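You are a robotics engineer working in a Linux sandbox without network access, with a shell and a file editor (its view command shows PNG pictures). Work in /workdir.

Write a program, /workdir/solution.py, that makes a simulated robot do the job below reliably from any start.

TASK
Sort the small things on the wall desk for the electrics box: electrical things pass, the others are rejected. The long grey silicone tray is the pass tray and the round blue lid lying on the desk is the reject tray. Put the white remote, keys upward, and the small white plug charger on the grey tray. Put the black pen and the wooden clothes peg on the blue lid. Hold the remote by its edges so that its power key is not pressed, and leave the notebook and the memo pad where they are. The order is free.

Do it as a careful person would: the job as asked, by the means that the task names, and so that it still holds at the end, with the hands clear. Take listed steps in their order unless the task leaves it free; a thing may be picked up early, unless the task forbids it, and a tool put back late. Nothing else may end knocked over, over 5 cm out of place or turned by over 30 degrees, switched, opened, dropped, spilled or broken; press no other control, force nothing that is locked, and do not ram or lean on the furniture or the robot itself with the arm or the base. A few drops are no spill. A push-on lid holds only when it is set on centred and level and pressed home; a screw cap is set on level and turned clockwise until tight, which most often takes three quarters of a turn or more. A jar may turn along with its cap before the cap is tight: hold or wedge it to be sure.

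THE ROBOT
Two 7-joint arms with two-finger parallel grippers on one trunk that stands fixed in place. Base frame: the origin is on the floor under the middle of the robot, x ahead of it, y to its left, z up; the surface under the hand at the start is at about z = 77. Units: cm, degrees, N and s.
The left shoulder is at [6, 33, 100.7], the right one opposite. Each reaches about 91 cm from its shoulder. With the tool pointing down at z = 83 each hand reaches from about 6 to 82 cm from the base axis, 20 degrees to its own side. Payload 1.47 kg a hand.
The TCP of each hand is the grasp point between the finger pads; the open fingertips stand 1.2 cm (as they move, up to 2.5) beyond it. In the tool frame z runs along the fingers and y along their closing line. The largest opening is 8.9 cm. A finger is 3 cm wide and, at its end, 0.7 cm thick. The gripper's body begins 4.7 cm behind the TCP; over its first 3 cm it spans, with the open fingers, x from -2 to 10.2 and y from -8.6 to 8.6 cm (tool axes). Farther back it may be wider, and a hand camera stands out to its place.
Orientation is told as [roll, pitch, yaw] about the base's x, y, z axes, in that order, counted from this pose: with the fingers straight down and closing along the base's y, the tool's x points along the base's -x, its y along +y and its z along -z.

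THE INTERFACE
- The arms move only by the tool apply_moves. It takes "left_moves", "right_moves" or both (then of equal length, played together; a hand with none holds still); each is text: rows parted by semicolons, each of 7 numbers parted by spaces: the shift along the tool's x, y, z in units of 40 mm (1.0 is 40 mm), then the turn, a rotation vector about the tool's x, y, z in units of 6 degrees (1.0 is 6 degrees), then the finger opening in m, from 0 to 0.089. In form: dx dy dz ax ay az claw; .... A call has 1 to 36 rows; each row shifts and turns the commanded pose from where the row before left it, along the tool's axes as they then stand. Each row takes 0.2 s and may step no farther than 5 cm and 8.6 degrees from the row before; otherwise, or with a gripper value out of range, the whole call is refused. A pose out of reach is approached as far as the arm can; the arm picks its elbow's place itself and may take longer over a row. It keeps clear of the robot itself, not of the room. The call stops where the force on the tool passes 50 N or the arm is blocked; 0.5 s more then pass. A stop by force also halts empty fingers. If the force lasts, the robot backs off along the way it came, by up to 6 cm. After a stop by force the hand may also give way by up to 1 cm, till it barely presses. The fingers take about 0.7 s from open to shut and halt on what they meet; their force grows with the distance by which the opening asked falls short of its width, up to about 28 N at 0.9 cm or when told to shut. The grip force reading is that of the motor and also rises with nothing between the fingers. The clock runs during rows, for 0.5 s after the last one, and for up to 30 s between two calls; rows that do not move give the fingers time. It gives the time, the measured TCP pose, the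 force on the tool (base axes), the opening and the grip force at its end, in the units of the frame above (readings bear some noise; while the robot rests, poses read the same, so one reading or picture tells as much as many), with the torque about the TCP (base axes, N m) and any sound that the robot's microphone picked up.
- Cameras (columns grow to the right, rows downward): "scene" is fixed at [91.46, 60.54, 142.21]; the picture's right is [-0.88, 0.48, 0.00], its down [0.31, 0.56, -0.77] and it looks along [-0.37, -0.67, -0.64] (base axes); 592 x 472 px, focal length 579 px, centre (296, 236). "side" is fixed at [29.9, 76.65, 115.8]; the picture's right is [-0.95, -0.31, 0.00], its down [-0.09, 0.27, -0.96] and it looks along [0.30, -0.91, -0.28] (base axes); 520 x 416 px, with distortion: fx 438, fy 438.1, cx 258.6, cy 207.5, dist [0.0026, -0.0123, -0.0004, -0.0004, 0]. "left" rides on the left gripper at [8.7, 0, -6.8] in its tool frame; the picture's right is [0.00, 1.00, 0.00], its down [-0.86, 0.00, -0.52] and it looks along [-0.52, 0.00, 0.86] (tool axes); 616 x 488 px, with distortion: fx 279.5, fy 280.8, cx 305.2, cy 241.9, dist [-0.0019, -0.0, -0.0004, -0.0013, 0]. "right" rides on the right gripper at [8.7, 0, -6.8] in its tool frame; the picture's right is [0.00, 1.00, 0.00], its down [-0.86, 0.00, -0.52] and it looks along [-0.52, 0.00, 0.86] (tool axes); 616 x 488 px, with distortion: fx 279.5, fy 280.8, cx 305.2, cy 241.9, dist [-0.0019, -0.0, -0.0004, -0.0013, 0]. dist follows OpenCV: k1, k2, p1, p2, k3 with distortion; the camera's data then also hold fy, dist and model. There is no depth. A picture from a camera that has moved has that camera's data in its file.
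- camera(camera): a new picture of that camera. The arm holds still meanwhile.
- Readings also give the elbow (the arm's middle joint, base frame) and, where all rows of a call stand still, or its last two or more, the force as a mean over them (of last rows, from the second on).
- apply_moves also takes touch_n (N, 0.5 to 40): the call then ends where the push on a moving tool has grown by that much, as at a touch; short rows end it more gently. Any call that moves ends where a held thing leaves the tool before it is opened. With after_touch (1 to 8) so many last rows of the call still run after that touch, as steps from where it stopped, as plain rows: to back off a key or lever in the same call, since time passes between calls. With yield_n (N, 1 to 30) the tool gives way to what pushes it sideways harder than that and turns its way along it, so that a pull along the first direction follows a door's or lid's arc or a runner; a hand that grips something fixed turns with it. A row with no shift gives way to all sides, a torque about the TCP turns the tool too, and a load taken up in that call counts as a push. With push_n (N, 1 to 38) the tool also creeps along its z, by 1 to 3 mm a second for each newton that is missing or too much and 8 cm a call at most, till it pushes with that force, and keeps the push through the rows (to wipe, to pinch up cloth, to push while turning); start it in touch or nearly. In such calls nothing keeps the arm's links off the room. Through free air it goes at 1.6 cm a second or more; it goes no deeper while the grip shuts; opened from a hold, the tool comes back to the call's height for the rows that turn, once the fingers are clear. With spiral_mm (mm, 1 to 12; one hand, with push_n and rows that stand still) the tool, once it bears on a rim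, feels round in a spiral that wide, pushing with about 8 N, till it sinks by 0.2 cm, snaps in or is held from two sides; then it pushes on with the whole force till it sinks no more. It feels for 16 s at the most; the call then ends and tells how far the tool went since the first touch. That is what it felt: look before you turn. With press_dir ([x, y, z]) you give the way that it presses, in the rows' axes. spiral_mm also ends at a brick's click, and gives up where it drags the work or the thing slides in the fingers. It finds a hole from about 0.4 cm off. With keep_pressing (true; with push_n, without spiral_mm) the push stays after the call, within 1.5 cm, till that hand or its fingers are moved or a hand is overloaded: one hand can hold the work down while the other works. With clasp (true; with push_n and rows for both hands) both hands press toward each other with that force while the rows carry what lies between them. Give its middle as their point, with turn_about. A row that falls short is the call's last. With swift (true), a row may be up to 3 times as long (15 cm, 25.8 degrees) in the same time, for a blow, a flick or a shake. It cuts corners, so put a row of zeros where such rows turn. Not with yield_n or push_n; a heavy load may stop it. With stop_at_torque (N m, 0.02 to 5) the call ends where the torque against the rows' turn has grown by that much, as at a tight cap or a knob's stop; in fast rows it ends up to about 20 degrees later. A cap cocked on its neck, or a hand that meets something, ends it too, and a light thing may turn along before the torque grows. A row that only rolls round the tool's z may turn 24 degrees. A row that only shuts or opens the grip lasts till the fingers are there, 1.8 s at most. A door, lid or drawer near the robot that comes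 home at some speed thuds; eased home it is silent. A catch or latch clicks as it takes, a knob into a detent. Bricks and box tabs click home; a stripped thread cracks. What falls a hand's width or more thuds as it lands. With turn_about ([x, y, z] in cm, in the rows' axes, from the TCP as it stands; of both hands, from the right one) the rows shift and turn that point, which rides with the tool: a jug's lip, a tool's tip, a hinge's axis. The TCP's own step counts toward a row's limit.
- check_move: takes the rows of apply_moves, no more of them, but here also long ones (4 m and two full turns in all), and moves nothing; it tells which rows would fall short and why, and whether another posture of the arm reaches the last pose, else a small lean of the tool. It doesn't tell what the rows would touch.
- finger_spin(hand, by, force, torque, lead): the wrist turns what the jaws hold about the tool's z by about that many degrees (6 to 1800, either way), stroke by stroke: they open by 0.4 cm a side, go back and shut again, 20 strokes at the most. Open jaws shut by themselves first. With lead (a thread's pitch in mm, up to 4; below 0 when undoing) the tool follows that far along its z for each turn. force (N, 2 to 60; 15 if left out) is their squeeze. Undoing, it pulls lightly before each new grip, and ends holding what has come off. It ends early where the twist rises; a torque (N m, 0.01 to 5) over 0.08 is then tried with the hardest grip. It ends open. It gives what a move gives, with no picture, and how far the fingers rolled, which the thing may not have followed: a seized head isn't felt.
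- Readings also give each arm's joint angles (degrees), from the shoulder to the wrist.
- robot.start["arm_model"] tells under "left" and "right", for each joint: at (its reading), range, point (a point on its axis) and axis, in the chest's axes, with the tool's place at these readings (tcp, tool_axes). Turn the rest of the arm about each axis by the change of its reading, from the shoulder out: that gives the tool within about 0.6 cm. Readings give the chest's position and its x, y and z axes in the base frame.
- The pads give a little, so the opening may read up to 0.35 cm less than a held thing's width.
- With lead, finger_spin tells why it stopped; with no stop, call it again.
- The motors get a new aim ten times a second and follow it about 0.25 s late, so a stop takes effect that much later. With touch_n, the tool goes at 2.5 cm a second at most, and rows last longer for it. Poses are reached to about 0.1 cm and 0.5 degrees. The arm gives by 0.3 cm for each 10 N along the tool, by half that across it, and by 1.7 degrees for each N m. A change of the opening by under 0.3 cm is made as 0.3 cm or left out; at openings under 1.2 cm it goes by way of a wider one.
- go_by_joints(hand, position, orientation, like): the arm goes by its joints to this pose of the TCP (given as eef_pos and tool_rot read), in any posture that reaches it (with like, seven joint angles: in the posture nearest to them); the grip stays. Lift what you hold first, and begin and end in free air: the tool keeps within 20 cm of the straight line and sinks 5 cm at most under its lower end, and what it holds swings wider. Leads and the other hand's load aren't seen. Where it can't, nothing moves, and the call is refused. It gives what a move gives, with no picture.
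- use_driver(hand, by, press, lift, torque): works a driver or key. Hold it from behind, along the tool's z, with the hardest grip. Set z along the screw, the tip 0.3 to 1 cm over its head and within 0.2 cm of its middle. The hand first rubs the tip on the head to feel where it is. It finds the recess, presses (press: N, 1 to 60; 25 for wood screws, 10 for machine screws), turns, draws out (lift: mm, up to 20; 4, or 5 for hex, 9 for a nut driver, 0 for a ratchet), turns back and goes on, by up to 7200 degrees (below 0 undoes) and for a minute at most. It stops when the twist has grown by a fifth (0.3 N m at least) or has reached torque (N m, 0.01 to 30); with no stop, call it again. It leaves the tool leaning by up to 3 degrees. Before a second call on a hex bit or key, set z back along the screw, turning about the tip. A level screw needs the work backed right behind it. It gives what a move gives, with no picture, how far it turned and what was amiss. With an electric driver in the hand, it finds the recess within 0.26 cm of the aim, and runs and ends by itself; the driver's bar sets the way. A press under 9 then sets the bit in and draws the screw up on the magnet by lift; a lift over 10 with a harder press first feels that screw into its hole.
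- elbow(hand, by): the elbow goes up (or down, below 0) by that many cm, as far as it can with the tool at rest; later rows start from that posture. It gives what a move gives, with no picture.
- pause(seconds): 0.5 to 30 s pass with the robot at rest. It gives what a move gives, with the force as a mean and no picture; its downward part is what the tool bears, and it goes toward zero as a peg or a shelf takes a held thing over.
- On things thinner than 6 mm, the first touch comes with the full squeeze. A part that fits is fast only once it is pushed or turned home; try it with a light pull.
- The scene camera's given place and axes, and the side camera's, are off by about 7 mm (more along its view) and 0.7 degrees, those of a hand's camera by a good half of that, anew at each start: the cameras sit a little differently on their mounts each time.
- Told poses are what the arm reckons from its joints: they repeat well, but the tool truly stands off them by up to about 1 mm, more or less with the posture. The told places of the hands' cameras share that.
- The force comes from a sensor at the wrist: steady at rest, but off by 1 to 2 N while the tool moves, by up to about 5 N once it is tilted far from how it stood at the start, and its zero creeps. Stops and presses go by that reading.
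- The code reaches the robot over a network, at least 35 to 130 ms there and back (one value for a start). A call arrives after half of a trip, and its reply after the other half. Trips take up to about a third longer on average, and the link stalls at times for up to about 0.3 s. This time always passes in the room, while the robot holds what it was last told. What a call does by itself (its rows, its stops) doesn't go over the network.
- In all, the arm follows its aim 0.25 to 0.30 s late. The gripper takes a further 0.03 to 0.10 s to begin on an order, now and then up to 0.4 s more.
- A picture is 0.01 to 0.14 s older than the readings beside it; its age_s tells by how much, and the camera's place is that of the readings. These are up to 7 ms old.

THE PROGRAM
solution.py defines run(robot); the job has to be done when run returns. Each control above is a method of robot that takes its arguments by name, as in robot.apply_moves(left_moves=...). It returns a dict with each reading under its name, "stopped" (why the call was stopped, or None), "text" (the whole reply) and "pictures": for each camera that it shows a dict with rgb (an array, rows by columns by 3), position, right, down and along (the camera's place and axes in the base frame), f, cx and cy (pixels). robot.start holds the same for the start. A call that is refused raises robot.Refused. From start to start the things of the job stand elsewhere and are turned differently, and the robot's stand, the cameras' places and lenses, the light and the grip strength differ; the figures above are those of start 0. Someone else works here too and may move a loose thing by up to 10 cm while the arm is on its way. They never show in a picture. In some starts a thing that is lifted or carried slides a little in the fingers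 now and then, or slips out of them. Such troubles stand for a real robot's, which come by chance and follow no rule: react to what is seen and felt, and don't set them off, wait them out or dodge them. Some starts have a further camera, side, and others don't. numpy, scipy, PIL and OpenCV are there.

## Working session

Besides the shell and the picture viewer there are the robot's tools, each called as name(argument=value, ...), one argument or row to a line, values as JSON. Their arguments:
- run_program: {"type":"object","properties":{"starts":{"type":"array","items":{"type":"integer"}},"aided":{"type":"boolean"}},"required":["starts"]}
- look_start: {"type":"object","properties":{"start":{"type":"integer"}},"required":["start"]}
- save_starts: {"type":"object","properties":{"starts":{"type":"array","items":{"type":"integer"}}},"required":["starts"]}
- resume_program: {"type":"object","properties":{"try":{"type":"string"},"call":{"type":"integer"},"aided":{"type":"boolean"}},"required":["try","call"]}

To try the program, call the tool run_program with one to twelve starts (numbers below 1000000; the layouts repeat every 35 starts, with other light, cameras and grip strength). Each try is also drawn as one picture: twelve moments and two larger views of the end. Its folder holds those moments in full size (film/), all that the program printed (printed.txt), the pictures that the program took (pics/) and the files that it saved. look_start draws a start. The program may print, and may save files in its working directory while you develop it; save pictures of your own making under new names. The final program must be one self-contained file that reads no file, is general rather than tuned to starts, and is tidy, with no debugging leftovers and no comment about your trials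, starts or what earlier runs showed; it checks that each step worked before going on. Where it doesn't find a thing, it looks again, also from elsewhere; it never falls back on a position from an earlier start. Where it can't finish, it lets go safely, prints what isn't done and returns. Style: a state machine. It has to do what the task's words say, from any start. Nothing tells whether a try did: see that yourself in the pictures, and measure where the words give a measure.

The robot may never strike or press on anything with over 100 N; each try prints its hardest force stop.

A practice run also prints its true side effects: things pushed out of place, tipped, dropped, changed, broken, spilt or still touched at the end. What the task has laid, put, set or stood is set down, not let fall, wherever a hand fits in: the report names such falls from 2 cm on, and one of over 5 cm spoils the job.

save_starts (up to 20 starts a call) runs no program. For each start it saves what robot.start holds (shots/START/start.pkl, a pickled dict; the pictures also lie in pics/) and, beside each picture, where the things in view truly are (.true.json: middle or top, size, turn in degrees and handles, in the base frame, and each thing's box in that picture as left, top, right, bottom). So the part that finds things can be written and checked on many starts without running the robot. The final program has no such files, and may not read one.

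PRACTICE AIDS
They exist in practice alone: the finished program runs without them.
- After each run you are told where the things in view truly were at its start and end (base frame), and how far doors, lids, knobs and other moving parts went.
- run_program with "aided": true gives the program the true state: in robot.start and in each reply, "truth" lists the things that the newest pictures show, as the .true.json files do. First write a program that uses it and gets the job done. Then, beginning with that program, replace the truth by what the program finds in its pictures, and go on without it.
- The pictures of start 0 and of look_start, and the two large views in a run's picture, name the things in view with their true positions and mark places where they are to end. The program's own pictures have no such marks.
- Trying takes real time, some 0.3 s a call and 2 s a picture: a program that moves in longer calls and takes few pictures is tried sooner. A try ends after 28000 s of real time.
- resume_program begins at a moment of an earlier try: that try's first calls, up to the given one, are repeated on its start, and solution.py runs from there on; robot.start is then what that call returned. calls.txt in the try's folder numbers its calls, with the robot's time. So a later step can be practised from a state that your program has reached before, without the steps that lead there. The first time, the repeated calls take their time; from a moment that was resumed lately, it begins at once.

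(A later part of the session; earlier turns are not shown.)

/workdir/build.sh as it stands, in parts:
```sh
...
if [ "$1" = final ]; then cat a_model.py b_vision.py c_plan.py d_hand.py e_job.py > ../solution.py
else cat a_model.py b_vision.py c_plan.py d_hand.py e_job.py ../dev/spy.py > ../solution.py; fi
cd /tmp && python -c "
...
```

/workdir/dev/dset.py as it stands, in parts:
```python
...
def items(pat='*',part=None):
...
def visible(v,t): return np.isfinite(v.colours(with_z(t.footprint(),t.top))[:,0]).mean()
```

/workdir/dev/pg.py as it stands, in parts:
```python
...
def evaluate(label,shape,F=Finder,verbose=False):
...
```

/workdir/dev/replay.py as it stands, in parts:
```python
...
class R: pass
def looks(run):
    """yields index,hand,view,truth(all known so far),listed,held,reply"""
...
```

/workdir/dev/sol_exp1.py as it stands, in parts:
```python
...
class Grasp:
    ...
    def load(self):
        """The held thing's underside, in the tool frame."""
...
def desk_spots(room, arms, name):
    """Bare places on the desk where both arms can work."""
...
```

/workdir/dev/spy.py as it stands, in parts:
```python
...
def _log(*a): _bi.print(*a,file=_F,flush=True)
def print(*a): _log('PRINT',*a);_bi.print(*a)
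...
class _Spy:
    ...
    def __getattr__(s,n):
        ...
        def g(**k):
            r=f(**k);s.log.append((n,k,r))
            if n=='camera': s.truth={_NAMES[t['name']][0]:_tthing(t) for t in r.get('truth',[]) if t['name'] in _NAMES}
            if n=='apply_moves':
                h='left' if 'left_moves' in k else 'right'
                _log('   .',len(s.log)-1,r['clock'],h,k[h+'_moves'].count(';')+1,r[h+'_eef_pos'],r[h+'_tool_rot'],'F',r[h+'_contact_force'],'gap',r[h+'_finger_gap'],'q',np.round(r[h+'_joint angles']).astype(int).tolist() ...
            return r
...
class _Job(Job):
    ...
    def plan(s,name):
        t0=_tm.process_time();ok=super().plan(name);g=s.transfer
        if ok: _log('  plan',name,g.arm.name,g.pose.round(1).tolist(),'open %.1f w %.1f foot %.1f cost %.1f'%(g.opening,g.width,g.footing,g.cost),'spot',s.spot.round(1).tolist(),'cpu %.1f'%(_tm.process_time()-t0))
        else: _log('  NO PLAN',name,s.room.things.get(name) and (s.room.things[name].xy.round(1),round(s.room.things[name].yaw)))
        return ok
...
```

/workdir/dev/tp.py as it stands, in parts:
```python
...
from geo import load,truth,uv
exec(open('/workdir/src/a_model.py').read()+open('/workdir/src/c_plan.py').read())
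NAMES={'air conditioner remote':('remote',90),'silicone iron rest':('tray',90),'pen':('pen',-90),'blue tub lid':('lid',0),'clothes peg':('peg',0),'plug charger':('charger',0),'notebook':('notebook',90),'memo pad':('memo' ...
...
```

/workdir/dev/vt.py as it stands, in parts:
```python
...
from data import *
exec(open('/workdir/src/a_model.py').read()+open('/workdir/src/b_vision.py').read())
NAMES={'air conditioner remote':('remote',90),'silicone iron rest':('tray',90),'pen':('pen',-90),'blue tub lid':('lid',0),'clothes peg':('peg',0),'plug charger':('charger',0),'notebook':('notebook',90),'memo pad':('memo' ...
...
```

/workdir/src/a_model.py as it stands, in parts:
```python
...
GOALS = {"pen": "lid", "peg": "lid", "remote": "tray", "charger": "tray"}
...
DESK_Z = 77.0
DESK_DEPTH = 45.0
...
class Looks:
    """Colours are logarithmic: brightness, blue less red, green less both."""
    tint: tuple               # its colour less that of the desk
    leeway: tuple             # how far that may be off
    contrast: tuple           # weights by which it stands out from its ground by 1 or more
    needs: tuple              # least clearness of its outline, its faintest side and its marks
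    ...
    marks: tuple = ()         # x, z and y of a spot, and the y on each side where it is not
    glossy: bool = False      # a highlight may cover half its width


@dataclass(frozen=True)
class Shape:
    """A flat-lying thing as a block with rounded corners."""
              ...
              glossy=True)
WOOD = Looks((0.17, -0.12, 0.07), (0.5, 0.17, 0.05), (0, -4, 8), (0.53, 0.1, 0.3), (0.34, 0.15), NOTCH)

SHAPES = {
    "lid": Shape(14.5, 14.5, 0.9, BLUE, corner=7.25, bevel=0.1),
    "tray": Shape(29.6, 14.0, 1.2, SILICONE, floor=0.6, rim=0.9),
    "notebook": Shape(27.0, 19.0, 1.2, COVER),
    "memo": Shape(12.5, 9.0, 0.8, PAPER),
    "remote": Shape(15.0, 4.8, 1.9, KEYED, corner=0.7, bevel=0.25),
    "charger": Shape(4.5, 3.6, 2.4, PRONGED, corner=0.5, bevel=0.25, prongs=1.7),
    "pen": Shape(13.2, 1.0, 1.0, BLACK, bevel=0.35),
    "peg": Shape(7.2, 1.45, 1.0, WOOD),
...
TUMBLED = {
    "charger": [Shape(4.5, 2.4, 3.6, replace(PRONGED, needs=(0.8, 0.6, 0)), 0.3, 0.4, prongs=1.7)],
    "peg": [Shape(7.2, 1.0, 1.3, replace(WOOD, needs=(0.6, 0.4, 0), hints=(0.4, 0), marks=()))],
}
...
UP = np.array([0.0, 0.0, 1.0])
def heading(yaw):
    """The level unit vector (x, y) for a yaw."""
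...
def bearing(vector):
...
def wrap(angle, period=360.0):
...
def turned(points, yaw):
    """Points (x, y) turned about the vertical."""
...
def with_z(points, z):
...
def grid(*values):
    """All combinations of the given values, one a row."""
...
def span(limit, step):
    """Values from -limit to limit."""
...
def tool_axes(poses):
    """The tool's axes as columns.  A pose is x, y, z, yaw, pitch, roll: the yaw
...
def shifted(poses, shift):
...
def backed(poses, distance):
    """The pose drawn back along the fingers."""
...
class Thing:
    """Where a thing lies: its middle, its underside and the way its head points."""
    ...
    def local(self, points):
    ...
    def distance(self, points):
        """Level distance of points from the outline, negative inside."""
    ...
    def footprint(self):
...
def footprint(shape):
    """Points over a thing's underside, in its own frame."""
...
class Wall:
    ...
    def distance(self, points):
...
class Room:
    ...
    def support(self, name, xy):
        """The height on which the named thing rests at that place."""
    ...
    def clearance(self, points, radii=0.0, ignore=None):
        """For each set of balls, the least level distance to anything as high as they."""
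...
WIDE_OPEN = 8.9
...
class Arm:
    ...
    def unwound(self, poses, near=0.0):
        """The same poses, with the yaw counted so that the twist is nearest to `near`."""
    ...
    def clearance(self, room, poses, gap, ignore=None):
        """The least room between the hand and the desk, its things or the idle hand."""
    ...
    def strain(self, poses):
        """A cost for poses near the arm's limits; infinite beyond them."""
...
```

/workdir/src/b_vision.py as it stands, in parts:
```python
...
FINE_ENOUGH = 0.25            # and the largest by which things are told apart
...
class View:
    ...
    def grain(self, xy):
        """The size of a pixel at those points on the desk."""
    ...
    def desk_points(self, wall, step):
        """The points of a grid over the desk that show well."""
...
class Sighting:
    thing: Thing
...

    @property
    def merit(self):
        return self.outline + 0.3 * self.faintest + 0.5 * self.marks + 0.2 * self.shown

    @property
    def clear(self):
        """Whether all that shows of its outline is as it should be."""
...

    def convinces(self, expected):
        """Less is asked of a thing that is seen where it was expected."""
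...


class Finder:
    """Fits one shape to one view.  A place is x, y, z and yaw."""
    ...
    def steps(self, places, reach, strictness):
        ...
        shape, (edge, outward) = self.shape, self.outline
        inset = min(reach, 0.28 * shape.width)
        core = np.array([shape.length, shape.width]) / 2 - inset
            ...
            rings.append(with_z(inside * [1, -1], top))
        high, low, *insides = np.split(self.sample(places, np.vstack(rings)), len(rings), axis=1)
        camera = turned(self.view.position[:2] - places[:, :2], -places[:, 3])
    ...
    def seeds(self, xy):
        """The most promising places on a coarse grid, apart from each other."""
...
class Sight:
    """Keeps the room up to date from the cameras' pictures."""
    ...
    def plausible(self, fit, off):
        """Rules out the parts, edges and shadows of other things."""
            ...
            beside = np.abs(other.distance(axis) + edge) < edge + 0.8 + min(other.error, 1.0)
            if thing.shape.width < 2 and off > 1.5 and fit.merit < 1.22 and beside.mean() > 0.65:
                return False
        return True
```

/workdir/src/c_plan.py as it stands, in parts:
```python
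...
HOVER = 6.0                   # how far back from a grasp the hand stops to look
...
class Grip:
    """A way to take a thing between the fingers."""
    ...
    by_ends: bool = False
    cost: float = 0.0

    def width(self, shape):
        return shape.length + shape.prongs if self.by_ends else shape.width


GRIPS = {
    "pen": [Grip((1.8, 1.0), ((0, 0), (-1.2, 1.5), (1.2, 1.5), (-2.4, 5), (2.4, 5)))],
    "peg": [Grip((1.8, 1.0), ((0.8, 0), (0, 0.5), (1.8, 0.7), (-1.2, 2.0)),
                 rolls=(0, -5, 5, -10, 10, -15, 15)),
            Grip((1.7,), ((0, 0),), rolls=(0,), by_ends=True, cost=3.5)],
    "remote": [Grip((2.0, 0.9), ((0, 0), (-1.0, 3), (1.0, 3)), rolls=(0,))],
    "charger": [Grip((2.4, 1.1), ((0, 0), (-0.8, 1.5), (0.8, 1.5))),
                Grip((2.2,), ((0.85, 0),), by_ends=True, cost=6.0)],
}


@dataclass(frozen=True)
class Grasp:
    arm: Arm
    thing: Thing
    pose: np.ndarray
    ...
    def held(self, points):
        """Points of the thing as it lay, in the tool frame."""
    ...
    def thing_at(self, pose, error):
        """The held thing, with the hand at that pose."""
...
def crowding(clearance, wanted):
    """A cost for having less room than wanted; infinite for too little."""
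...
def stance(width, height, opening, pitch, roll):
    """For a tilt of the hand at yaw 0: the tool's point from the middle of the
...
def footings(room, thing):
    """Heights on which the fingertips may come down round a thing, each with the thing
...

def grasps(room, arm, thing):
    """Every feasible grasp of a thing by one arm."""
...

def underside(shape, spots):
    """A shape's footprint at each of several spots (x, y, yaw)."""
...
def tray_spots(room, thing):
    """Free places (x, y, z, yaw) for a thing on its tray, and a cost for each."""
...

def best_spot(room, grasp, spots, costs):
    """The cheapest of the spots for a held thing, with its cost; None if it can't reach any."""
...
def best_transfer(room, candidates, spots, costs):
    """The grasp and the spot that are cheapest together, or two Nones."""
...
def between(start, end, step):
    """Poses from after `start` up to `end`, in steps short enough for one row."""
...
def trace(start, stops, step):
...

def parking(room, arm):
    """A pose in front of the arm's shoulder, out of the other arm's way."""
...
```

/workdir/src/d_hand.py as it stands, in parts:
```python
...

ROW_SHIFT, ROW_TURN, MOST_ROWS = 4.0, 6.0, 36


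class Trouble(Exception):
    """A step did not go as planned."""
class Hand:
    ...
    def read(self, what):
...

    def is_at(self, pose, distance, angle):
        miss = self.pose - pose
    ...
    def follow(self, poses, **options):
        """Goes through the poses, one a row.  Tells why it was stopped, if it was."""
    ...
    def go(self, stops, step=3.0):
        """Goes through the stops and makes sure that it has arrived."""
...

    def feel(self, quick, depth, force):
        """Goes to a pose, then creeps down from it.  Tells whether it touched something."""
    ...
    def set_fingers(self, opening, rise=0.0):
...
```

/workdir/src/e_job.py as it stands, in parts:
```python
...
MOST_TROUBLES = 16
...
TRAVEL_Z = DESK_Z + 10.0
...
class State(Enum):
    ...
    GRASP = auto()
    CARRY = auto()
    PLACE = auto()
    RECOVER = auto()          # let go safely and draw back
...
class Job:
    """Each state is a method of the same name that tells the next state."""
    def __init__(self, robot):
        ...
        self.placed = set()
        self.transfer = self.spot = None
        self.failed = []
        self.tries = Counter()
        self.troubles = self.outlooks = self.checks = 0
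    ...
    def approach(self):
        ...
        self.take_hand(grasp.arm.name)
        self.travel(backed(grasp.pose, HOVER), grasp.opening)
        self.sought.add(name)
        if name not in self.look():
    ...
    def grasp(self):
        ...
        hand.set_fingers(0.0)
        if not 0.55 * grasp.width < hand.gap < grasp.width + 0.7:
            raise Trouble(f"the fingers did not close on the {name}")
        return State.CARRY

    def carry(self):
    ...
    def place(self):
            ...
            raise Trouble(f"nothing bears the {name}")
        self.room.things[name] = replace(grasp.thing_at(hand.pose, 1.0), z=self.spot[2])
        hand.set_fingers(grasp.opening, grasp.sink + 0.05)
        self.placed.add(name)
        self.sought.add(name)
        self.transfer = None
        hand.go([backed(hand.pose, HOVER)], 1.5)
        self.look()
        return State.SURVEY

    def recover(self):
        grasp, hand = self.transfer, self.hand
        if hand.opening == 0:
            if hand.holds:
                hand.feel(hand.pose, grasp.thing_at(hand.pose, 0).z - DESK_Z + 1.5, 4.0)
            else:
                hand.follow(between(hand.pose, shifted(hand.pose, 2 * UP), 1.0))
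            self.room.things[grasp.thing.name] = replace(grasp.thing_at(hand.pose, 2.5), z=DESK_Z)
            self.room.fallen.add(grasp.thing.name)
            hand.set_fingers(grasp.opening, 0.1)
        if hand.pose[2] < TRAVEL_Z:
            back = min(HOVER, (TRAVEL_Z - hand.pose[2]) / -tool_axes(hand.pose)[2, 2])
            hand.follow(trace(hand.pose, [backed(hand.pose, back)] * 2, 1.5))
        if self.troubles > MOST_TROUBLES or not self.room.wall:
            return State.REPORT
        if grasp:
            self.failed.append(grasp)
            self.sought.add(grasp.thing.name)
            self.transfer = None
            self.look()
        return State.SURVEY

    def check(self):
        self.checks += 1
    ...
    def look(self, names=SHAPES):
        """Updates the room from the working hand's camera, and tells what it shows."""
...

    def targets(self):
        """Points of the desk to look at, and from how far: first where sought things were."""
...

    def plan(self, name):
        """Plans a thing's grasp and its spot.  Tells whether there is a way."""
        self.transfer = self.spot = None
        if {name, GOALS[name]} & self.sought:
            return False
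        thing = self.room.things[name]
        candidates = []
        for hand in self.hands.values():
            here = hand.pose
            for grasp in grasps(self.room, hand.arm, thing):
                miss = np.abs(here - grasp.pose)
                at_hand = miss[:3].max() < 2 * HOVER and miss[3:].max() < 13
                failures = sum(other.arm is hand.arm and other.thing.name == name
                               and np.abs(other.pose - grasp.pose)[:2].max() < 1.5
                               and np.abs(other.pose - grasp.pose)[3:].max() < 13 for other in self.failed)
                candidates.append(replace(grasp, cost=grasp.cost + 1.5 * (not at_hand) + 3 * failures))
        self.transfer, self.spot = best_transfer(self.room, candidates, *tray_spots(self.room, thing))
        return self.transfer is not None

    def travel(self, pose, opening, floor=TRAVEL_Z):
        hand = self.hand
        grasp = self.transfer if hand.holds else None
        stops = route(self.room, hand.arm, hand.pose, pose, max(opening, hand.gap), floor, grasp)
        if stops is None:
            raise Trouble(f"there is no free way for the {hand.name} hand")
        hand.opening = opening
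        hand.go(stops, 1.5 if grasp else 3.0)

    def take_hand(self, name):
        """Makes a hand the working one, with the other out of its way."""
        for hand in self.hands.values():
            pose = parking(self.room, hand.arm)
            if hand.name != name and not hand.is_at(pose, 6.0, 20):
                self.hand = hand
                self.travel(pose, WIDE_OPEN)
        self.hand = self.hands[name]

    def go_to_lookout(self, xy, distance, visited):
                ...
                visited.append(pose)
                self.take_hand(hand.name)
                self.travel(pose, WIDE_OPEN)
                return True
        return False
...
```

```bash
cd /workdir && python - <<'E'
p='src/a_model.py';s=open(p).read()
s=s.replace('''    glossy: bool = False      # a highlight may cover half its width
''','''    glossy: bool = False      # a highlight may cover half its width
    skin: float = 0.0         # its colour may show no deeper than that within its outline
''')
s=s.replace('''WOOD = Looks((0.17, -0.12, 0.07), (0.5, 0.17, 0.05), (0, -4, 8), (0.53, 0.1, 0.3), (0.34, 0.15), NOTCH)''','''WOOD = Looks((0.17, -0.12, 0.07), (0.5, 0.17, 0.05), (0.3, -3, 14), (0.6, 0.2, 0.3), (0.45, 0.2),
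             NOTCH, skin=0.2)''')
s=s.replace("needs=(0.6, 0.4, 0), hints=(0.4, 0), marks=()","needs=(0.68, 0.45, 0), hints=(0.5, 0), marks=()")
open(p,'w').write(s)
p='src/b_vision.py';s=open(p).read()
old=s[s.index("        inset = min(reach, 0.28 * shape.width)"):s.index("        high, low, *insides")]
s=s.replace(old,'''        top, outside = shape.height - shape.bevel, edge + reach * outward
        rings = [with_z(outside, top), with_z(outside, shape.bevel)]
        for inset in filter(None, (min(reach, 0.28 * shape.width), shape.looks.skin)):
            core = np.array([shape.length, shape.width]) / 2 - inset
            rings.append(with_z(np.clip(edge - inset * outward, -core, core), top))
        if shape.looks.glossy:
            rings.append(rings[2] * [1, -1, 1])
''')
open(p,'w').write(s)
E
cd dev; cat > gs.py <<'E'
# global searches on the cached set; saves all fits
from dset import *
part=int(sys.argv[1]);name=sys.argv[2];out=[]
for run,i,kind,v,room,now,tilt in items(sys.argv[3] if len(sys.argv)>3 else '*',part):
    if name not in room.things: continue
    t=room.things[name];sight=Sight(room)
    for k,shape in enumerate([SHAPES[name]]+TUMBLED.get(name,[])):
        f=Finder(v,room,name,shape);xy=v.desk_points(room.wall,1.3*f.reach);done=[]
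        for fit in sorted([f.fit(p) for p in f.seeds(xy[v.grain(xy)<FINE_ENOUGH])],key=lambda f:-f.merit):
            if fit.whole and fit.shown>.7 and all(np.linalg.norm(fit.thing.xy-o)>1.5 for o in done):
                done.append(fit.thing.xy);e=t.local(fit.thing.xy)
                cls='TRUE' if np.linalg.norm(e)<1.5 else 'PART' if abs(e[1])<1 and abs(e[0])<t.shape.length*.7 and abs(wrap(fit.thing.yaw-t.yaw,180))<12 else 'FALSE'
                out.append((cls,run,i,k,fit.outline,fit.faintest,fit.marks,fit.merit,sight.plausible(replace(fit,outline=0.),99),v.grain(fit.thing.xy),*fit.thing.xy,fit.thing.yaw,fit.thing.z,tilt[name],name in now and visible(v,t)>.9))
pickle.dump(out,open(f'gs_{name}{part}.pkl','wb'))
E
cat > gsr.py <<'E'
import pickle,sys,numpy as np
np.set_printoptions(precision=2,suppress=True,linewidth=200)
name=sys.argv[1];R=sum((pickle.load(open(f'/workdir/dev/gs_{name}{p}.pkl','rb')) for p in(0,1)),[])
for k in sorted({r[3] for r in R}):
  for cls in('TRUE','PART','FALSE'):
    for pl in(True,False):
        S=[r for r in R if r[0]==cls and r[8]==pl and r[3]==k]
        if not S: continue
        A=np.array([r[4:8] for r in S])
        print('shape',k,cls,'free' if pl else 'beside',len(S),'p5',np.percentile(A,5,0),'med',np.median(A,0),'p99',np.percentile(A,99,0),'max',A.max(0))
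        if cls=='FALSE':
            for r in sorted(S,key=lambda r:-r[7])[:int(sys.argv[2]) if pl else 3]: print('     ',r[1],r[2],np.array(r[4:8]),np.array(r[9:]))
E
time (python gs.py 0 pen & python gs.py 1 pen; wait); python gsr.py pen 12
```

```text
shape 0 TRUE free 155 p5 [0.59 0.2  0.   0.85] med [0.84 0.69 0.   1.24] p99 [0.92 0.89 0.   1.38] max [0.92 0.9  0.   1.39]
shape 0 PART free 228 p5 [0.46 0.01 0.   0.68] med [0.54 0.29 0.   0.81] p99 [0.71 0.59 0.   1.06] max [0.75 0.62 0.   1.09]
shape 0 FALSE free 496 p5 [0.41 0.02 0.   0.63] med [0.51 0.17 0.   0.75] p99 [0.68 0.5  0.   0.96] max [0.74 0.61 0.   1.06]
      010_start9 79 [0.74 0.57 0.   1.06] [  0.09  51.26 -18.62  71.81  77.     0.     0.  ]
      005_start4 32 [0.7  0.61 0.   1.02] [ 0.07 64.14 -4.83 49.96 77.    0.    0.  ]
      009_start3 10 [0.71 0.5  0.   1.  ] [ 0.06 63.47 10.71 21.19 78.2   0.    1.  ]
      009_start4 38 [0.65 0.6  0.   0.99] [ 0.07 65.13 -3.5  45.95 77.    0.    0.  ]
      004_start0 61 [0.63 0.53 0.   0.98] [  0.09  52.77  -6.38 110.24  77.     0.     0.  ]
      007_start1 8 [0.68 0.32 0.   0.95] [ 0.07 73.68 11.67  4.33 78.2   0.    1.  ]
      010_start10 69 [0.63 0.4  0.   0.95] [  0.09  50.39 -11.7   30.74  77.6    0.     0.  ]
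      010_start8 62 [0.71 0.24 0.   0.94] [ 0.1  43.2  -1.33 67.63 77.6   0.    0.  ]
      010_start7 74 [0.59 0.5  0.   0.94] [  0.12  43.91 -15.24 132.2   77.6    0.     1.  ]
      008_start0 95 [0.63 0.33 0.   0.93] [  0.09  44.95 -14.5  138.93  77.6    0.     0.  ]
      005_start10 5 [0.61 0.45 0.   0.93] [ 0.19 59.46 -6.56 25.49 77.    0.    1.  ]
      010_start8 82 [0.59 0.45 0.   0.93] [  0.12  45.14 -14.06 135.97  77.6    0.     1.  ]
shape 0 FALSE beside 595 p5 [0.48 0.15 0.   0.73] med [0.62 0.37 0.   0.93] p99 [0.77 0.6  0.   1.14] max [0.81 0.66 0.   1.17]
      010_start12 3 [0.78 0.63 0.   1.17] [ 0.15 62.33  5.16 45.71 78.2   0.    1.  ]
      010_start10 3 [0.78 0.6  0.   1.16] [ 0.15 58.93  8.17 45.1  78.2   0.    1.  ]
      005_start10 3 [0.77 0.59 0.   1.15] [ 0.15 58.99  8.2  45.22 78.2   0.    1.  ]
real	2m37.060s
user	5m6.241s
sys	0m4.049s
```

```bash
cd /workdir/dev && cat > pg3.py <<'E'
import sys;sys.argv=['','pen']
from pg import *
S=SHAPES['pen']
def ev(l,**k):
    sh={a:k.pop(a) for a in('length','width','bevel') if a in k}
    A,B=evaluate(l,replace(S,looks=replace(S.looks,**k),**sh));lid=np.abs(A[:,-1]-77.9)<.15
    print('      lid p5',np.percentile(A[lid,:4],5,axis=0),'med',np.median(A[lid,:4],0))
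ev('base');ev('skin',skin=.15);ev('len12.8',length=12.8);ev('len12.4',length=12.4);ev('w.9',width=.9);ev('w.8',width=.8);ev('lee',leeway=(.9,.35,.1));ev('tint',tint=(-.9,.2,0),leeway=(.8,.33,.08))
ev('c',contrast=(-1.6,-2.2,0));ev('c2',contrast=(-1.2,-1.8,0))
E
python pg3.py | cut -c1-230
```

```text
151
base true p3 [0.66 0.2  0.   0.95] p15 [0.74 0.49 0.   1.09] med [0.85 0.71 0.   1.26] err p95 [0.53 0.73 1.56] ok [0.99 0.79] | moved p95 [0.57 0.46 0.  ] acc 0.060
      lid p5 [0.66 0.2  0.   0.95] med [0.78 0.56 0.   1.14]
skin true p3 [0.67 0.2  0.   0.96] p15 [0.74 0.49 0.   1.08] med [0.85 0.71 0.   1.26] err p95 [0.52 0.73 1.61] ok [0.99 0.8 ] | moved p95 [0.58 0.46 0.  ] acc 0.067
      lid p5 [0.67 0.19 0.   0.95] med [0.78 0.57 0.   1.15]
len12.8 true p3 [0.77 0.49 0.   1.11] p15 [0.81 0.67 0.   1.21] med [0.89 0.8  0.   1.33] err p95 [0.4  0.72 1.63] ok [0.99 0.95] | moved p95 [0.57 0.45 0.  ] acc 0.060
      lid p5 [0.76 0.46 0.   1.1 ] med [0.84 0.72 0.   1.24]
len12.4 true p3 [0.73 0.36 0.   1.05] p15 [0.77 0.46 0.   1.13] med [0.82 0.68 0.   1.22] err p95 [0.5  0.74 2.06] ok [1.   0.89] | moved p95 [0.57 0.45 0.  ] acc 0.059
      lid p5 [0.74 0.37 0.   1.07] med [0.8  0.59 0.   1.18]
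w.9 true p3 [0.65 0.18 0.   0.92] p15 [0.72 0.42 0.   1.06] med [0.84 0.71 0.   1.25] err p95 [0.57 0.76 1.61] ok [0.99 0.75] | moved p95 [0.54 0.44 0.  ] acc 0.040
      lid p5 [0.65 0.15 0.   0.91] med [0.77 0.54 0.   1.12]
w.8 true p3 [0.63 0.15 0.   0.89] p15 [0.71 0.33 0.   1.02] med [0.82 0.66 0.   1.21] err p95 [0.59 0.7  2.32] ok [0.98 0.69] | moved p95 [0.53 0.43 0.  ] acc 0.040
      lid p5 [0.62 0.14 0.   0.88] med [0.77 0.53 0.   1.13]
lee true p3 [0.7  0.25 0.   1.  ] p15 [0.77 0.57 0.   1.14] med [0.87 0.74 0.   1.27] err p95 [0.54 0.72 1.59] ok [0.99 0.84] | moved p95 [0.6  0.48 0.  ] acc 0.072
      lid p5 [0.7  0.24 0.   0.99] med [0.81 0.65 0.   1.2 ]
tint true p3 [0.66 0.25 0.   0.96] p15 [0.75 0.51 0.   1.09] med [0.85 0.71 0.   1.25] err p95 [0.54 0.73 1.61] ok [0.99 0.8 ] | moved p95 [0.59 0.47 0.  ] acc 0.068
      lid p5 [0.66 0.23 0.   0.94] med [0.78 0.59 0.   1.15]
c true p3 [0.67 0.16 0.   0.95] p15 [0.76 0.44 0.   1.1 ] med [0.86 0.69 0.   1.25] err p95 [0.56 0.73 2.08] ok [0.99 0.79] | moved p95 [0.57 0.48 0.  ] acc 0.080
      lid p5 [0.66 0.14 0.   0.91] med [0.81 0.58 0.   1.2 ]
c2 true p3 [0.64 0.09 0.   0.86] p15 [0.69 0.31 0.   0.98] med [0.78 0.59 0.   1.14] err p95 [0.53 0.75 1.69] ok [0.99 0.6 ] | moved p95 [0.53 0.39 0.  ] acc 0.033
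      lid p5 [0.62 0.06 0.   0.83] med [0.75 0.46 0.   1.11]
```

```bash
cd /workdir/dev && time (python gs.py 0 peg & python gs.py 1 peg; wait); python gsr.py peg 8
```

```text
shape 0 TRUE free 164 p5 [0.67 0.28 0.32 1.4 ] med [0.81 0.5  0.96 1.6 ] p99 [0.98 0.95 1.   1.84] max [0.98 0.96 1.   1.93]
shape 0 PART free 88 p5 [ 0.33 -0.07  0.05  0.59] med [0.42 0.04 0.24 0.79] p99 [0.59 0.31 0.92 1.12] max [0.66 0.39 0.94 1.12]
shape 0 FALSE free 351 p5 [ 0.31 -0.01  0.01  0.55] med [0.37 0.09 0.14 0.68] p99 [0.53 0.31 0.78 1.08] max [0.58 0.35 0.89 1.23]
      009_start1 7 [0.52 0.35 0.81 1.23] [  0.22  72.09 -20.13  36.82  77.     0.     1.  ]
      010_start12 67 [0.53 0.32 0.74 1.17] [  0.2   69.64 -13.53 238.81  77.9    0.     1.  ]
      007_start1 3 [0.4  0.26 0.89 1.12] [  0.14  72.67 -19.84  36.88  77.     0.     1.  ]
      010_start7 72 [0.42 0.31 0.78 1.1 ] [  0.13  73.27  -2.87 360.35  77.9    0.     1.  ]
      009_start1 3 [0.43 0.32 0.67 1.06] [  0.15  72.34 -19.89  43.72  77.     0.     1.  ]
      004_start0 21 [0.49 0.25 0.58 1.06] [  0.08  74.62 -17.17 187.99  77.     0.     1.  ]
      010_start7 3 [0.38 0.26 0.77 1.05] [  0.16  66.34 -16.5   56.57  77.     0.     1.  ]
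      008_start0 38 [0.5  0.26 0.51 1.03] [  0.09  71.3   -7.2  174.96  77.9    0.     1.  ]
shape 0 FALSE beside 88 p5 [ 0.31 -0.01  0.    0.52] med [0.46 0.17 0.17 0.83] p99 [0.74 0.68 0.64 1.3 ] max [0.78 0.68 0.75 1.37]
      010_start8 51 [0.78 0.68 0.38 1.37] [  0.18  55.73   4.01 201.37  78.2    0.     0.  ]
      010_start8 49 [0.73 0.66 0.31 1.29] [  0.18  54.02   3.23 201.75  78.2    0.     0.  ]
      010_start12 39 [0.73 0.68 0.23 1.24] [ 0.12 57.48 -0.49 21.57 78.2   0.    0.  ]
shape 1 TRUE free 169 p5 [0.49 0.04 0.   0.7 ] med [0.7  0.37 0.   0.99] p99 [0.95 0.91 0.   1.41] max [0.99 0.99 0.   1.49]
shape 1 PART free 70 p5 [ 0.34 -0.1   0.    0.54] med [0.42 0.04 0.   0.63] p99 [0.61 0.27 0.   0.82] max [0.64 0.3  0.   0.88]
shape 1 FALSE free 349 p5 [0.31 0.   0.   0.52] med [0.37 0.12 0.   0.61] p99 [0.65 0.58 0.   1.02] max [0.71 0.65 0.   1.1 ]
      010_start12 21 [0.71 0.65 0.   1.1 ] [ 0.15 59.04 -2.33 21.13 79.    0.    0.  ]
      010_start12 36 [0.7  0.63 0.   1.07] [ 0.15 59.42 -1.93 21.46 79.    0.    1.  ]
      005_start10 43 [0.65 0.6  0.   1.03] [ 0.14 56.45  1.64 21.4  79.   90.    1.  ]
      010_start7 36 [0.65 0.58 0.   1.03] [ 0.13 56.86  5.18 20.89 79.    0.    1.  ]
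      007_start7 32 [0.64 0.56 0.   1.01] [ 0.14 56.97  5.03 21.28 79.    0.    1.  ]
      007_start3 41 [0.63 0.58 0.   1.01] [ 0.13 56.17  1.79 21.21 79.    0.    1.  ]
      009_start6 60 [0.61 0.55 0.   0.98] [ 0.14 55.65 17.24 21.62 79.    0.    1.  ]
      005_start10 19 [0.6  0.57 0.   0.97] [ 0.17 56.2   1.21 21.67 79.    0.    0.  ]
shape 1 FALSE beside 126 p5 [0.38 0.04 0.   0.57] med [0.54 0.28 0.   0.82] p99 [0.78 0.74 0.   1.2 ] max [0.79 0.76 0.   1.22]
      010_start8 51 [0.79 0.76 0.   1.22] [ 0.17 56.22  4.47 21.42 78.2   0.    0.  ]
      010_start12 39 [0.79 0.74 0.   1.2 ] [ 0.12 57.66 -0.24 23.04 78.2   0.    0.  ]
      005_start10 48 [0.78 0.72 0.   1.19] [ 0.12 54.42  3.2  22.44 78.2  90.    0.  ]
real	2m53.004s
user	5m39.299s
sys	0m3.798s
```

```bash
cd /workdir && python - <<'E'
p='src/a_model.py';s=open(p).read()
s=s.replace('"pen": Shape(13.2,','"pen": Shape(12.8,')
s=s.replace("needs=(0.68, 0.45, 0), hints=(0.5, 0), marks=()","needs=(0.72, 0.45, 0), hints=(0.5, 0), marks=()")
open(p,'w').write(s)

p='src/b_vision.py';s=open(p).read()
s=s.replace('''            if thing.shape.width < 2 and off > 1.5 and fit.merit < 1.22 and beside.mean() > 0.65:
''','''            if thing.shape.width < 2 and off > 1.5 and beside.mean() > 0.65 and not fit.sure:
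''')
s=s.replace('''    def convinces(self, expected):''','''    @property
    def sure(self):
        return self.merit > 1.23 and self.marks >= 2 * self.thing.shape.looks.needs[2]

    def convinces(self, expected):''')
open(p,'w').write(s)

p='src/c_plan.py';s=open(p).read()
s=s.replace('''    cost: float = 0.0

    def width''','''    cost: float = 0.0
    pitches: tuple = tuple(range(-35, 60, 5))
    skews: tuple = (0,)       # how far the fingers may stand askew to its sides
    shorts: tuple = (0,)      # and how far short of its middle

    def width''')
s=s.replace('''                Grip((2.2,), ((0.85, 0),), by_ends=True, cost=6.0)],
}
''','''                Grip((2.2,), ((0.85, 0),), by_ends=True, cost=6.0)],
}
STRETCHED = dict(rolls=(0,), pitches=(45, 50, 55, 60), skews=range(-40, 41, 5), shorts=np.arange(8) * 0.3)
HAULS = {                     # enough to draw in a thing that lies too far off to be lifted
    "charger": [Grip((4.6,), ((0, 0),), **STRETCHED),
                Grip((2.7,), ((0.6, 0),), by_ends=True, cost=1.0, **STRETCHED)],
}
''')
old=s[s.index("def grasps(room, arm, thing):"):s.index("def underside(")]
s=s.replace(old,'''def hand_poses(thing, grip, opening, footing):
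    """Rows of a pose, its sink and its cost, for each way to apply a grip."""
    width, rows = grip.width(thing.shape), []
    for pitch, roll in itertools.product(grip.pitches, grip.rolls):
        offset, sink, patch = stance(width, round(thing.top - footing, 1), opening, pitch, roll)
        if patch < 0.06:
            continue
        tilt = grip.cost + (pitch / 25) ** 2 + (roll / 9) ** 2 + 0.1 / patch
        for flip, skew, short, (shift, cost) in itertools.product((0, 180), grip.skews, grip.shorts,
                                                                  grip.shifts):
            yaw = thing.yaw + 90 * grip.by_ends + flip + skew
            xy = thing.xy + shift * heading(thing.yaw) + turned(offset - [short, 0, 0], yaw)
            cost += tilt + (abs(skew) / 12 + 1.5 * short) ** 2
            rows.append((*xy, footing + offset[2], yaw, pitch, roll, sink, cost))
    return np.array(rows).reshape(-1, 8)


def grasps(room, arm, thing, grips):
    """Every feasible grasp of a thing by one arm."""
    found = []
    for (footing, lying, extra), grip in itertools.product(footings(room, thing), grips):
        width = grip.width(thing.shape)
        for rank, margin in enumerate(grip.margins):
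            opening = min(width + margin, WIDE_OPEN)
            rows = hand_poses(lying, grip, opening, footing)
            if not len(rows):
                continue
            poses = arm.unwound(rows[:, :6])
            costs = rows[:, 7] + extra + rank
            costs += np.maximum(arm.strain(poses), arm.strain(shifted(poses, 3 * UP)))
            keep = np.isfinite(costs)
            poses, sinks, costs = poses[keep], rows[keep, 6], costs[keep]
            if not len(poses):
                continue
            costs += crowding(np.min([arm.clearance(room, backed(poses, back), opening, thing.name)
                                      for back in (0, 0.7, 2.5, HOVER)], 0), 0.9)
            found += [Grasp(arm, lying, pose, width, opening, sink, footing, cost)
                      for pose, sink, cost in zip(poses, sinks, costs) if np.isfinite(cost)]
    return found


''')
s=s.replace('''def best_spot(room, grasp''','''def desk_spots(room, thing, arm):
    """Places to which a thing can be slid over the desk toward an arm, and their costs."""
    moves = grid((7.0, 4.0), span(45, 15))
    ways = moves[:, :1] * heading(bearing(arm.shoulder[:2] - thing.xy) + moves[:, 1])
    spots = np.column_stack([thing.xy + ways, np.tile([thing.z, thing.yaw], (len(ways), 1))])
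    swept = np.hstack([thing.footprint() + share * ways[:, None] for share in (0.5, 1.0)])
    costs = 7.0 - moves[:, 0] + np.abs(moves[:, 1]) / 15
    costs += crowding(room.clearance(with_z(swept, thing.z + 0.1), 0.0, thing.name), 3.0)
    keep = np.isfinite(costs) & (room.wall.distance(spots) < DESK_DEPTH - 5)
    return spots[keep], costs[keep]


def best_spot(room, grasp''')
open(p,'w').write(s)

p='src/d_hand.py';s=open(p).read()
s=s.replace('''    def is_at(self''','''    @property
    def wound(self):
        """Whether the upper arm is twisted, which leads to a joint's end or a low elbow."""
        return abs(self.read("joint angles")[2]) > MOST_WINDING

    def is_at(self''')
s=s.replace("ROW_SHIFT, ROW_TURN, MOST_ROWS = 4.0, 6.0, 36\n","ROW_SHIFT, ROW_TURN, MOST_ROWS = 4.0, 6.0, 36\nMOST_WINDING = 60.0\n")
s=s.replace('''    def feel(self''','''    def unwind(self):
        """Stands the upper arm upright, then turns the shoulder round under it."""
        self.readings = self.robot.elbow(hand=self.name, by=30)
        if self.wound:
            first, _, third, *rest = self.read("joint angles").tolist()
            self.readings = self.robot.go_by_joints(
                hand=self.name, position=self.read("eef_pos").tolist(),
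                orientation=self.read("tool_rot").tolist(), like=[wrap(first + third), 0, 0, *rest])

    def feel(self''')
open(p,'w').write(s)

p='src/c_plan.py';s=open(p).read()
s=s.replace('''def parking(room, arm):''','''def readiness(arm):
    """A pose over the middle of the desk at which the upper arm can stand upright."""
    yaw = -25.0 * np.sign(arm.shoulder[1])
    return np.array([*(arm.shoulder[:2] + 48 * heading(yaw)), arm.shoulder[2], yaw, 0, 0])


def parking(room, arm):''')
open(p,'w').write(s)

p='src/e_job.py';s=open(p).read()
s=s.replace('''    CARRY = auto()
''','''    HAUL = auto()             # slide a far thing within reach
    CARRY = auto()
''')
s=s.replace('''        self.transfer = self.spot = None
        self.failed''','''        self.transfer = self.spot = None
        self.hauling = False
        self.failed''')
s=s.replace('''        self.travel(backed(grasp.pose, HOVER), grasp.opening)
        self.sought.add(name)''','''        self.reach_out(backed(grasp.pose, HOVER), grasp.opening)
        self.sought.add(name)''')
s=s.replace('''        if not 0.55 * grasp.width < hand.gap < grasp.width + 0.7:
            raise Trouble(f"the fingers did not close on the {name}")
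        return State.CARRY
''','''        if hand.holds and self.hauling:
            return State.HAUL
        if not 0.55 * grasp.width < hand.gap < grasp.width + 0.7:
            raise Trouble(f"the fingers did not close on the {name}")
        return State.CARRY

    def haul(self):
        self.hand.go([shifted(self.hand.pose, [*(self.spot[:2] - self.transfer.thing.xy), 0.1])], 0.7)
        self.let_go(2.5)
        self.look()
        return State.SURVEY
''')
old=s[s.index("        self.room.things[name] = replace(grasp.thing_at(hand.pose, 1.0), z=self.spot[2])"):s.index("    def check(self):")]
s=s.replace(old,'''        self.placed.add(name)
        self.let_go(1.0)
        self.look()
        return State.SURVEY

    def recover(self):
        grasp, hand = self.transfer, self.hand
        if grasp:
            self.failed.append(grasp)
            self.sought.add(grasp.thing.name)
        if hand.holds:
            hand.feel(hand.pose, grasp.thing_at(hand.pose, 0).z - DESK_Z + 1.5, 4.0)
            self.room.fallen.add(grasp.thing.name)
            self.let_go(1.5)
        elif hand.opening == 0:
            hand.follow(between(hand.pose, shifted(hand.pose, 2 * UP), 1.0))
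            self.room.fallen.add(grasp.thing.name)
            self.let_go(2.5)
        else:
            self.draw_back()
        self.transfer = None
        if self.troubles > MOST_TROUBLES or not self.room.wall:
            return State.REPORT
        self.look()
        return State.SURVEY

''')
s=s.replace('''    def targets(self):''','''    def let_go(self, error):
        """Opens the fingers and draws back; the thing is then sought where they left it."""
        grasp, hand = self.transfer, self.hand
        thing = grasp.thing_at(hand.pose, error)
        self.room.things[thing.name] = replace(thing, z=float(self.room.support(thing.name, thing.xy)))
        self.sought.add(thing.name)
        self.transfer = None
        hand.set_fingers(grasp.opening, grasp.sink + 0.05)
        self.draw_back()

    def draw_back(self):
        pose = self.hand.pose
        back = min(HOVER, (TRAVEL_Z - pose[2]) / -tool_axes(pose)[2, 2])
        if back > 0.5:
            self.hand.follow(trace(pose, [backed(pose, back)] * 2, 1.5))

    def targets(self):''')
old=s[s.index("    def plan(self, name):"):s.index("    def travel(self")]
s=s.replace(old,'''    def plan(self, name):
        """Plans a thing's grasp and its spot, or else a haul.  Tells whether there is a way."""
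        self.transfer = self.spot = None
        if {name, GOALS[name]} & self.sought:
            return False
        room, thing = self.room, self.room.things[name]
        candidates = [grasp for hand in self.hands.values()
                      for grasp in self.options(hand, thing, GRIPS[name])]
        self.transfer, self.spot = best_transfer(room, candidates, *tray_spots(room, thing))
        self.hauling = self.transfer is None
        for hand in self.hands.values():
            if self.transfer is None:
                self.transfer, self.spot = best_transfer(
                    room, self.options(hand, thing, HAULS.get(name, ())), *desk_spots(room, thing, hand.arm))
        return self.transfer is not None

    def options(self, hand, thing, grips):
        """A hand's grasps; those at hand are cheaper, and those like a failed one dearer."""
        here = hand.pose
        failed = np.array([other.pose for other in self.failed
                           if other.arm is hand.arm and other.thing.name == thing.name]).reshape(-1, 6)
        for grasp in grasps(self.room, hand.arm, thing, grips):
            away = np.any(np.abs(here - grasp.pose) > [2 * HOVER] * 3 + [13] * 3)
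            failures = np.all(np.abs(failed - grasp.pose) < [1.5] * 3 + [13] * 3, 1).sum()
            yield replace(grasp, cost=grasp.cost + 1.5 * away + 3 * failures)

    def reach_out(self, pose, opening):
        """Takes the empty hand to a pose, and sees that its arm arrives in a good posture."""
        if not self.hand.wound:
            self.travel(pose, opening)
        if self.hand.wound:
            self.travel(readiness(self.hand.arm), WIDE_OPEN)
            self.hand.unwind()
            self.travel(pose, opening)

''')
s=s.replace('''                self.take_hand(hand.name)
                self.travel(pose, WIDE_OPEN)
                return True''','''                self.take_hand(hand.name)
                self.reach_out(pose, WIDE_OPEN)
                return True''')
open(p,'w').write(s)

p='dev/spy.py';s=open(p).read()
s=s.replace("""            if n=='apply_moves':
                h='left' if 'left_moves' in k else 'right'
                _log('   .',len(s.log)-1,r['clock'],h,k[h+'_moves'].count(';')+1,""","""            if n in('apply_moves','elbow','go_by_joints'):
                h=k.get('hand') or ('left' if 'left_moves' in k else 'right')
                _log('   .',len(s.log)-1,r['clock'],h,k[h+'_moves'].count(';')+1 if n=='apply_moves' else n,""")
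s=s.replace("_log('  plan',name,","_log('  plan',name,'HAUL'*s.hauling,")
open(p,'w').write(s)
E
./build.sh; cat > dev/tp2.py <<'E'
# planner coverage for far chargers
from dset import *
from collections import Counter
L=pickle.load(open('/workdir/runs/010_start13/log.pkl','rb'));r=R();r.start=L[0][2];r.Refused=KeyError
J=Job(r);room=[x for x in items('010_start13')][-1][4];J.room=room;J.sought=set();del room.things['tub']
sh=J.hands['left'].arm.shoulder
for d in (84,86,87,88,89,89.5,90,90.5,91,91.5,92):
    out=[]
    for yaw in range(0,180,15):
        room.things['charger']=Thing('charger',SHAPES['charger'],sh[:2]+d*heading(-3),77.,yaw-3,.3)
        ok=J.plan('charger');g=J.transfer
        out.append('   -   ' if not ok else ('H%3d/%3.1f'%(wrap(g.pose[3]-yaw+3,90),np.linalg.norm(g.held(np.append(g.thing.xy,78.2)[None])[0][[0,2]]-[0,2.])) if J.hauling else '  ok%2d '%g.pose[4]))
    print(d,' '.join(out))
E
cd dev && python tp2.py
```

```text
built
84   ok40    ok40    ok45    ok45    ok45    ok40    ok40    ok40    ok45    ok45    ok45    ok40 
86   ok45    ok50    ok55    ok55    ok50    ok50    ok45    ok45    ok50    ok55    ok50    ok50 
87   ok50    ok55    ok55  H-20/1.1   ok55    ok55    ok50    ok50    ok50  H 20/1.1   ok50    ok50 
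88   ok50    ok55    ok55  H-25/1.1 H 15/1.3   ok55    ok55    ok55    ok55  H 25/1.1   ok55    ok50 
89   ok55    ok55  H-15/0.6 H-30/0.6 H 15/0.2 H  0/0.3 H  0/0.5 H  0/0.5 H-15/0.4 H 30/0.6 H 15/0.6   ok55 
89.5 H  0/0.4 H  0/0.4 H-15/0.4 H-30/0.4 H 15/0.6 H  0/0.5 H  0/0.2 H  0/0.2 H-15/0.2 H 30/0.4 H 15/0.4 H  0/0.4
90 H  0/0.6 H  0/0.8 H-15/0.8 H-30/0.8 H-40/1.1 H  5/0.7 H  0/0.8 H  0/0.7 H-15/0.6 H 30/0.8 H 15/0.8 H  0/0.8
90.5 H  0/1.2 H -5/1.1 H-20/1.1 H-35/1.1    -       -       -       -    H-20/0.9 H-30/1.0 H 20/1.1 H  5/1.1
91    -       -       -       -       -       -       -       -       -       -       -       -   
91.5    -       -       -       -       -       -       -       -       -       -       -       -   
92    -       -       -       -       -       -       -       -       -       -       -       -   
```

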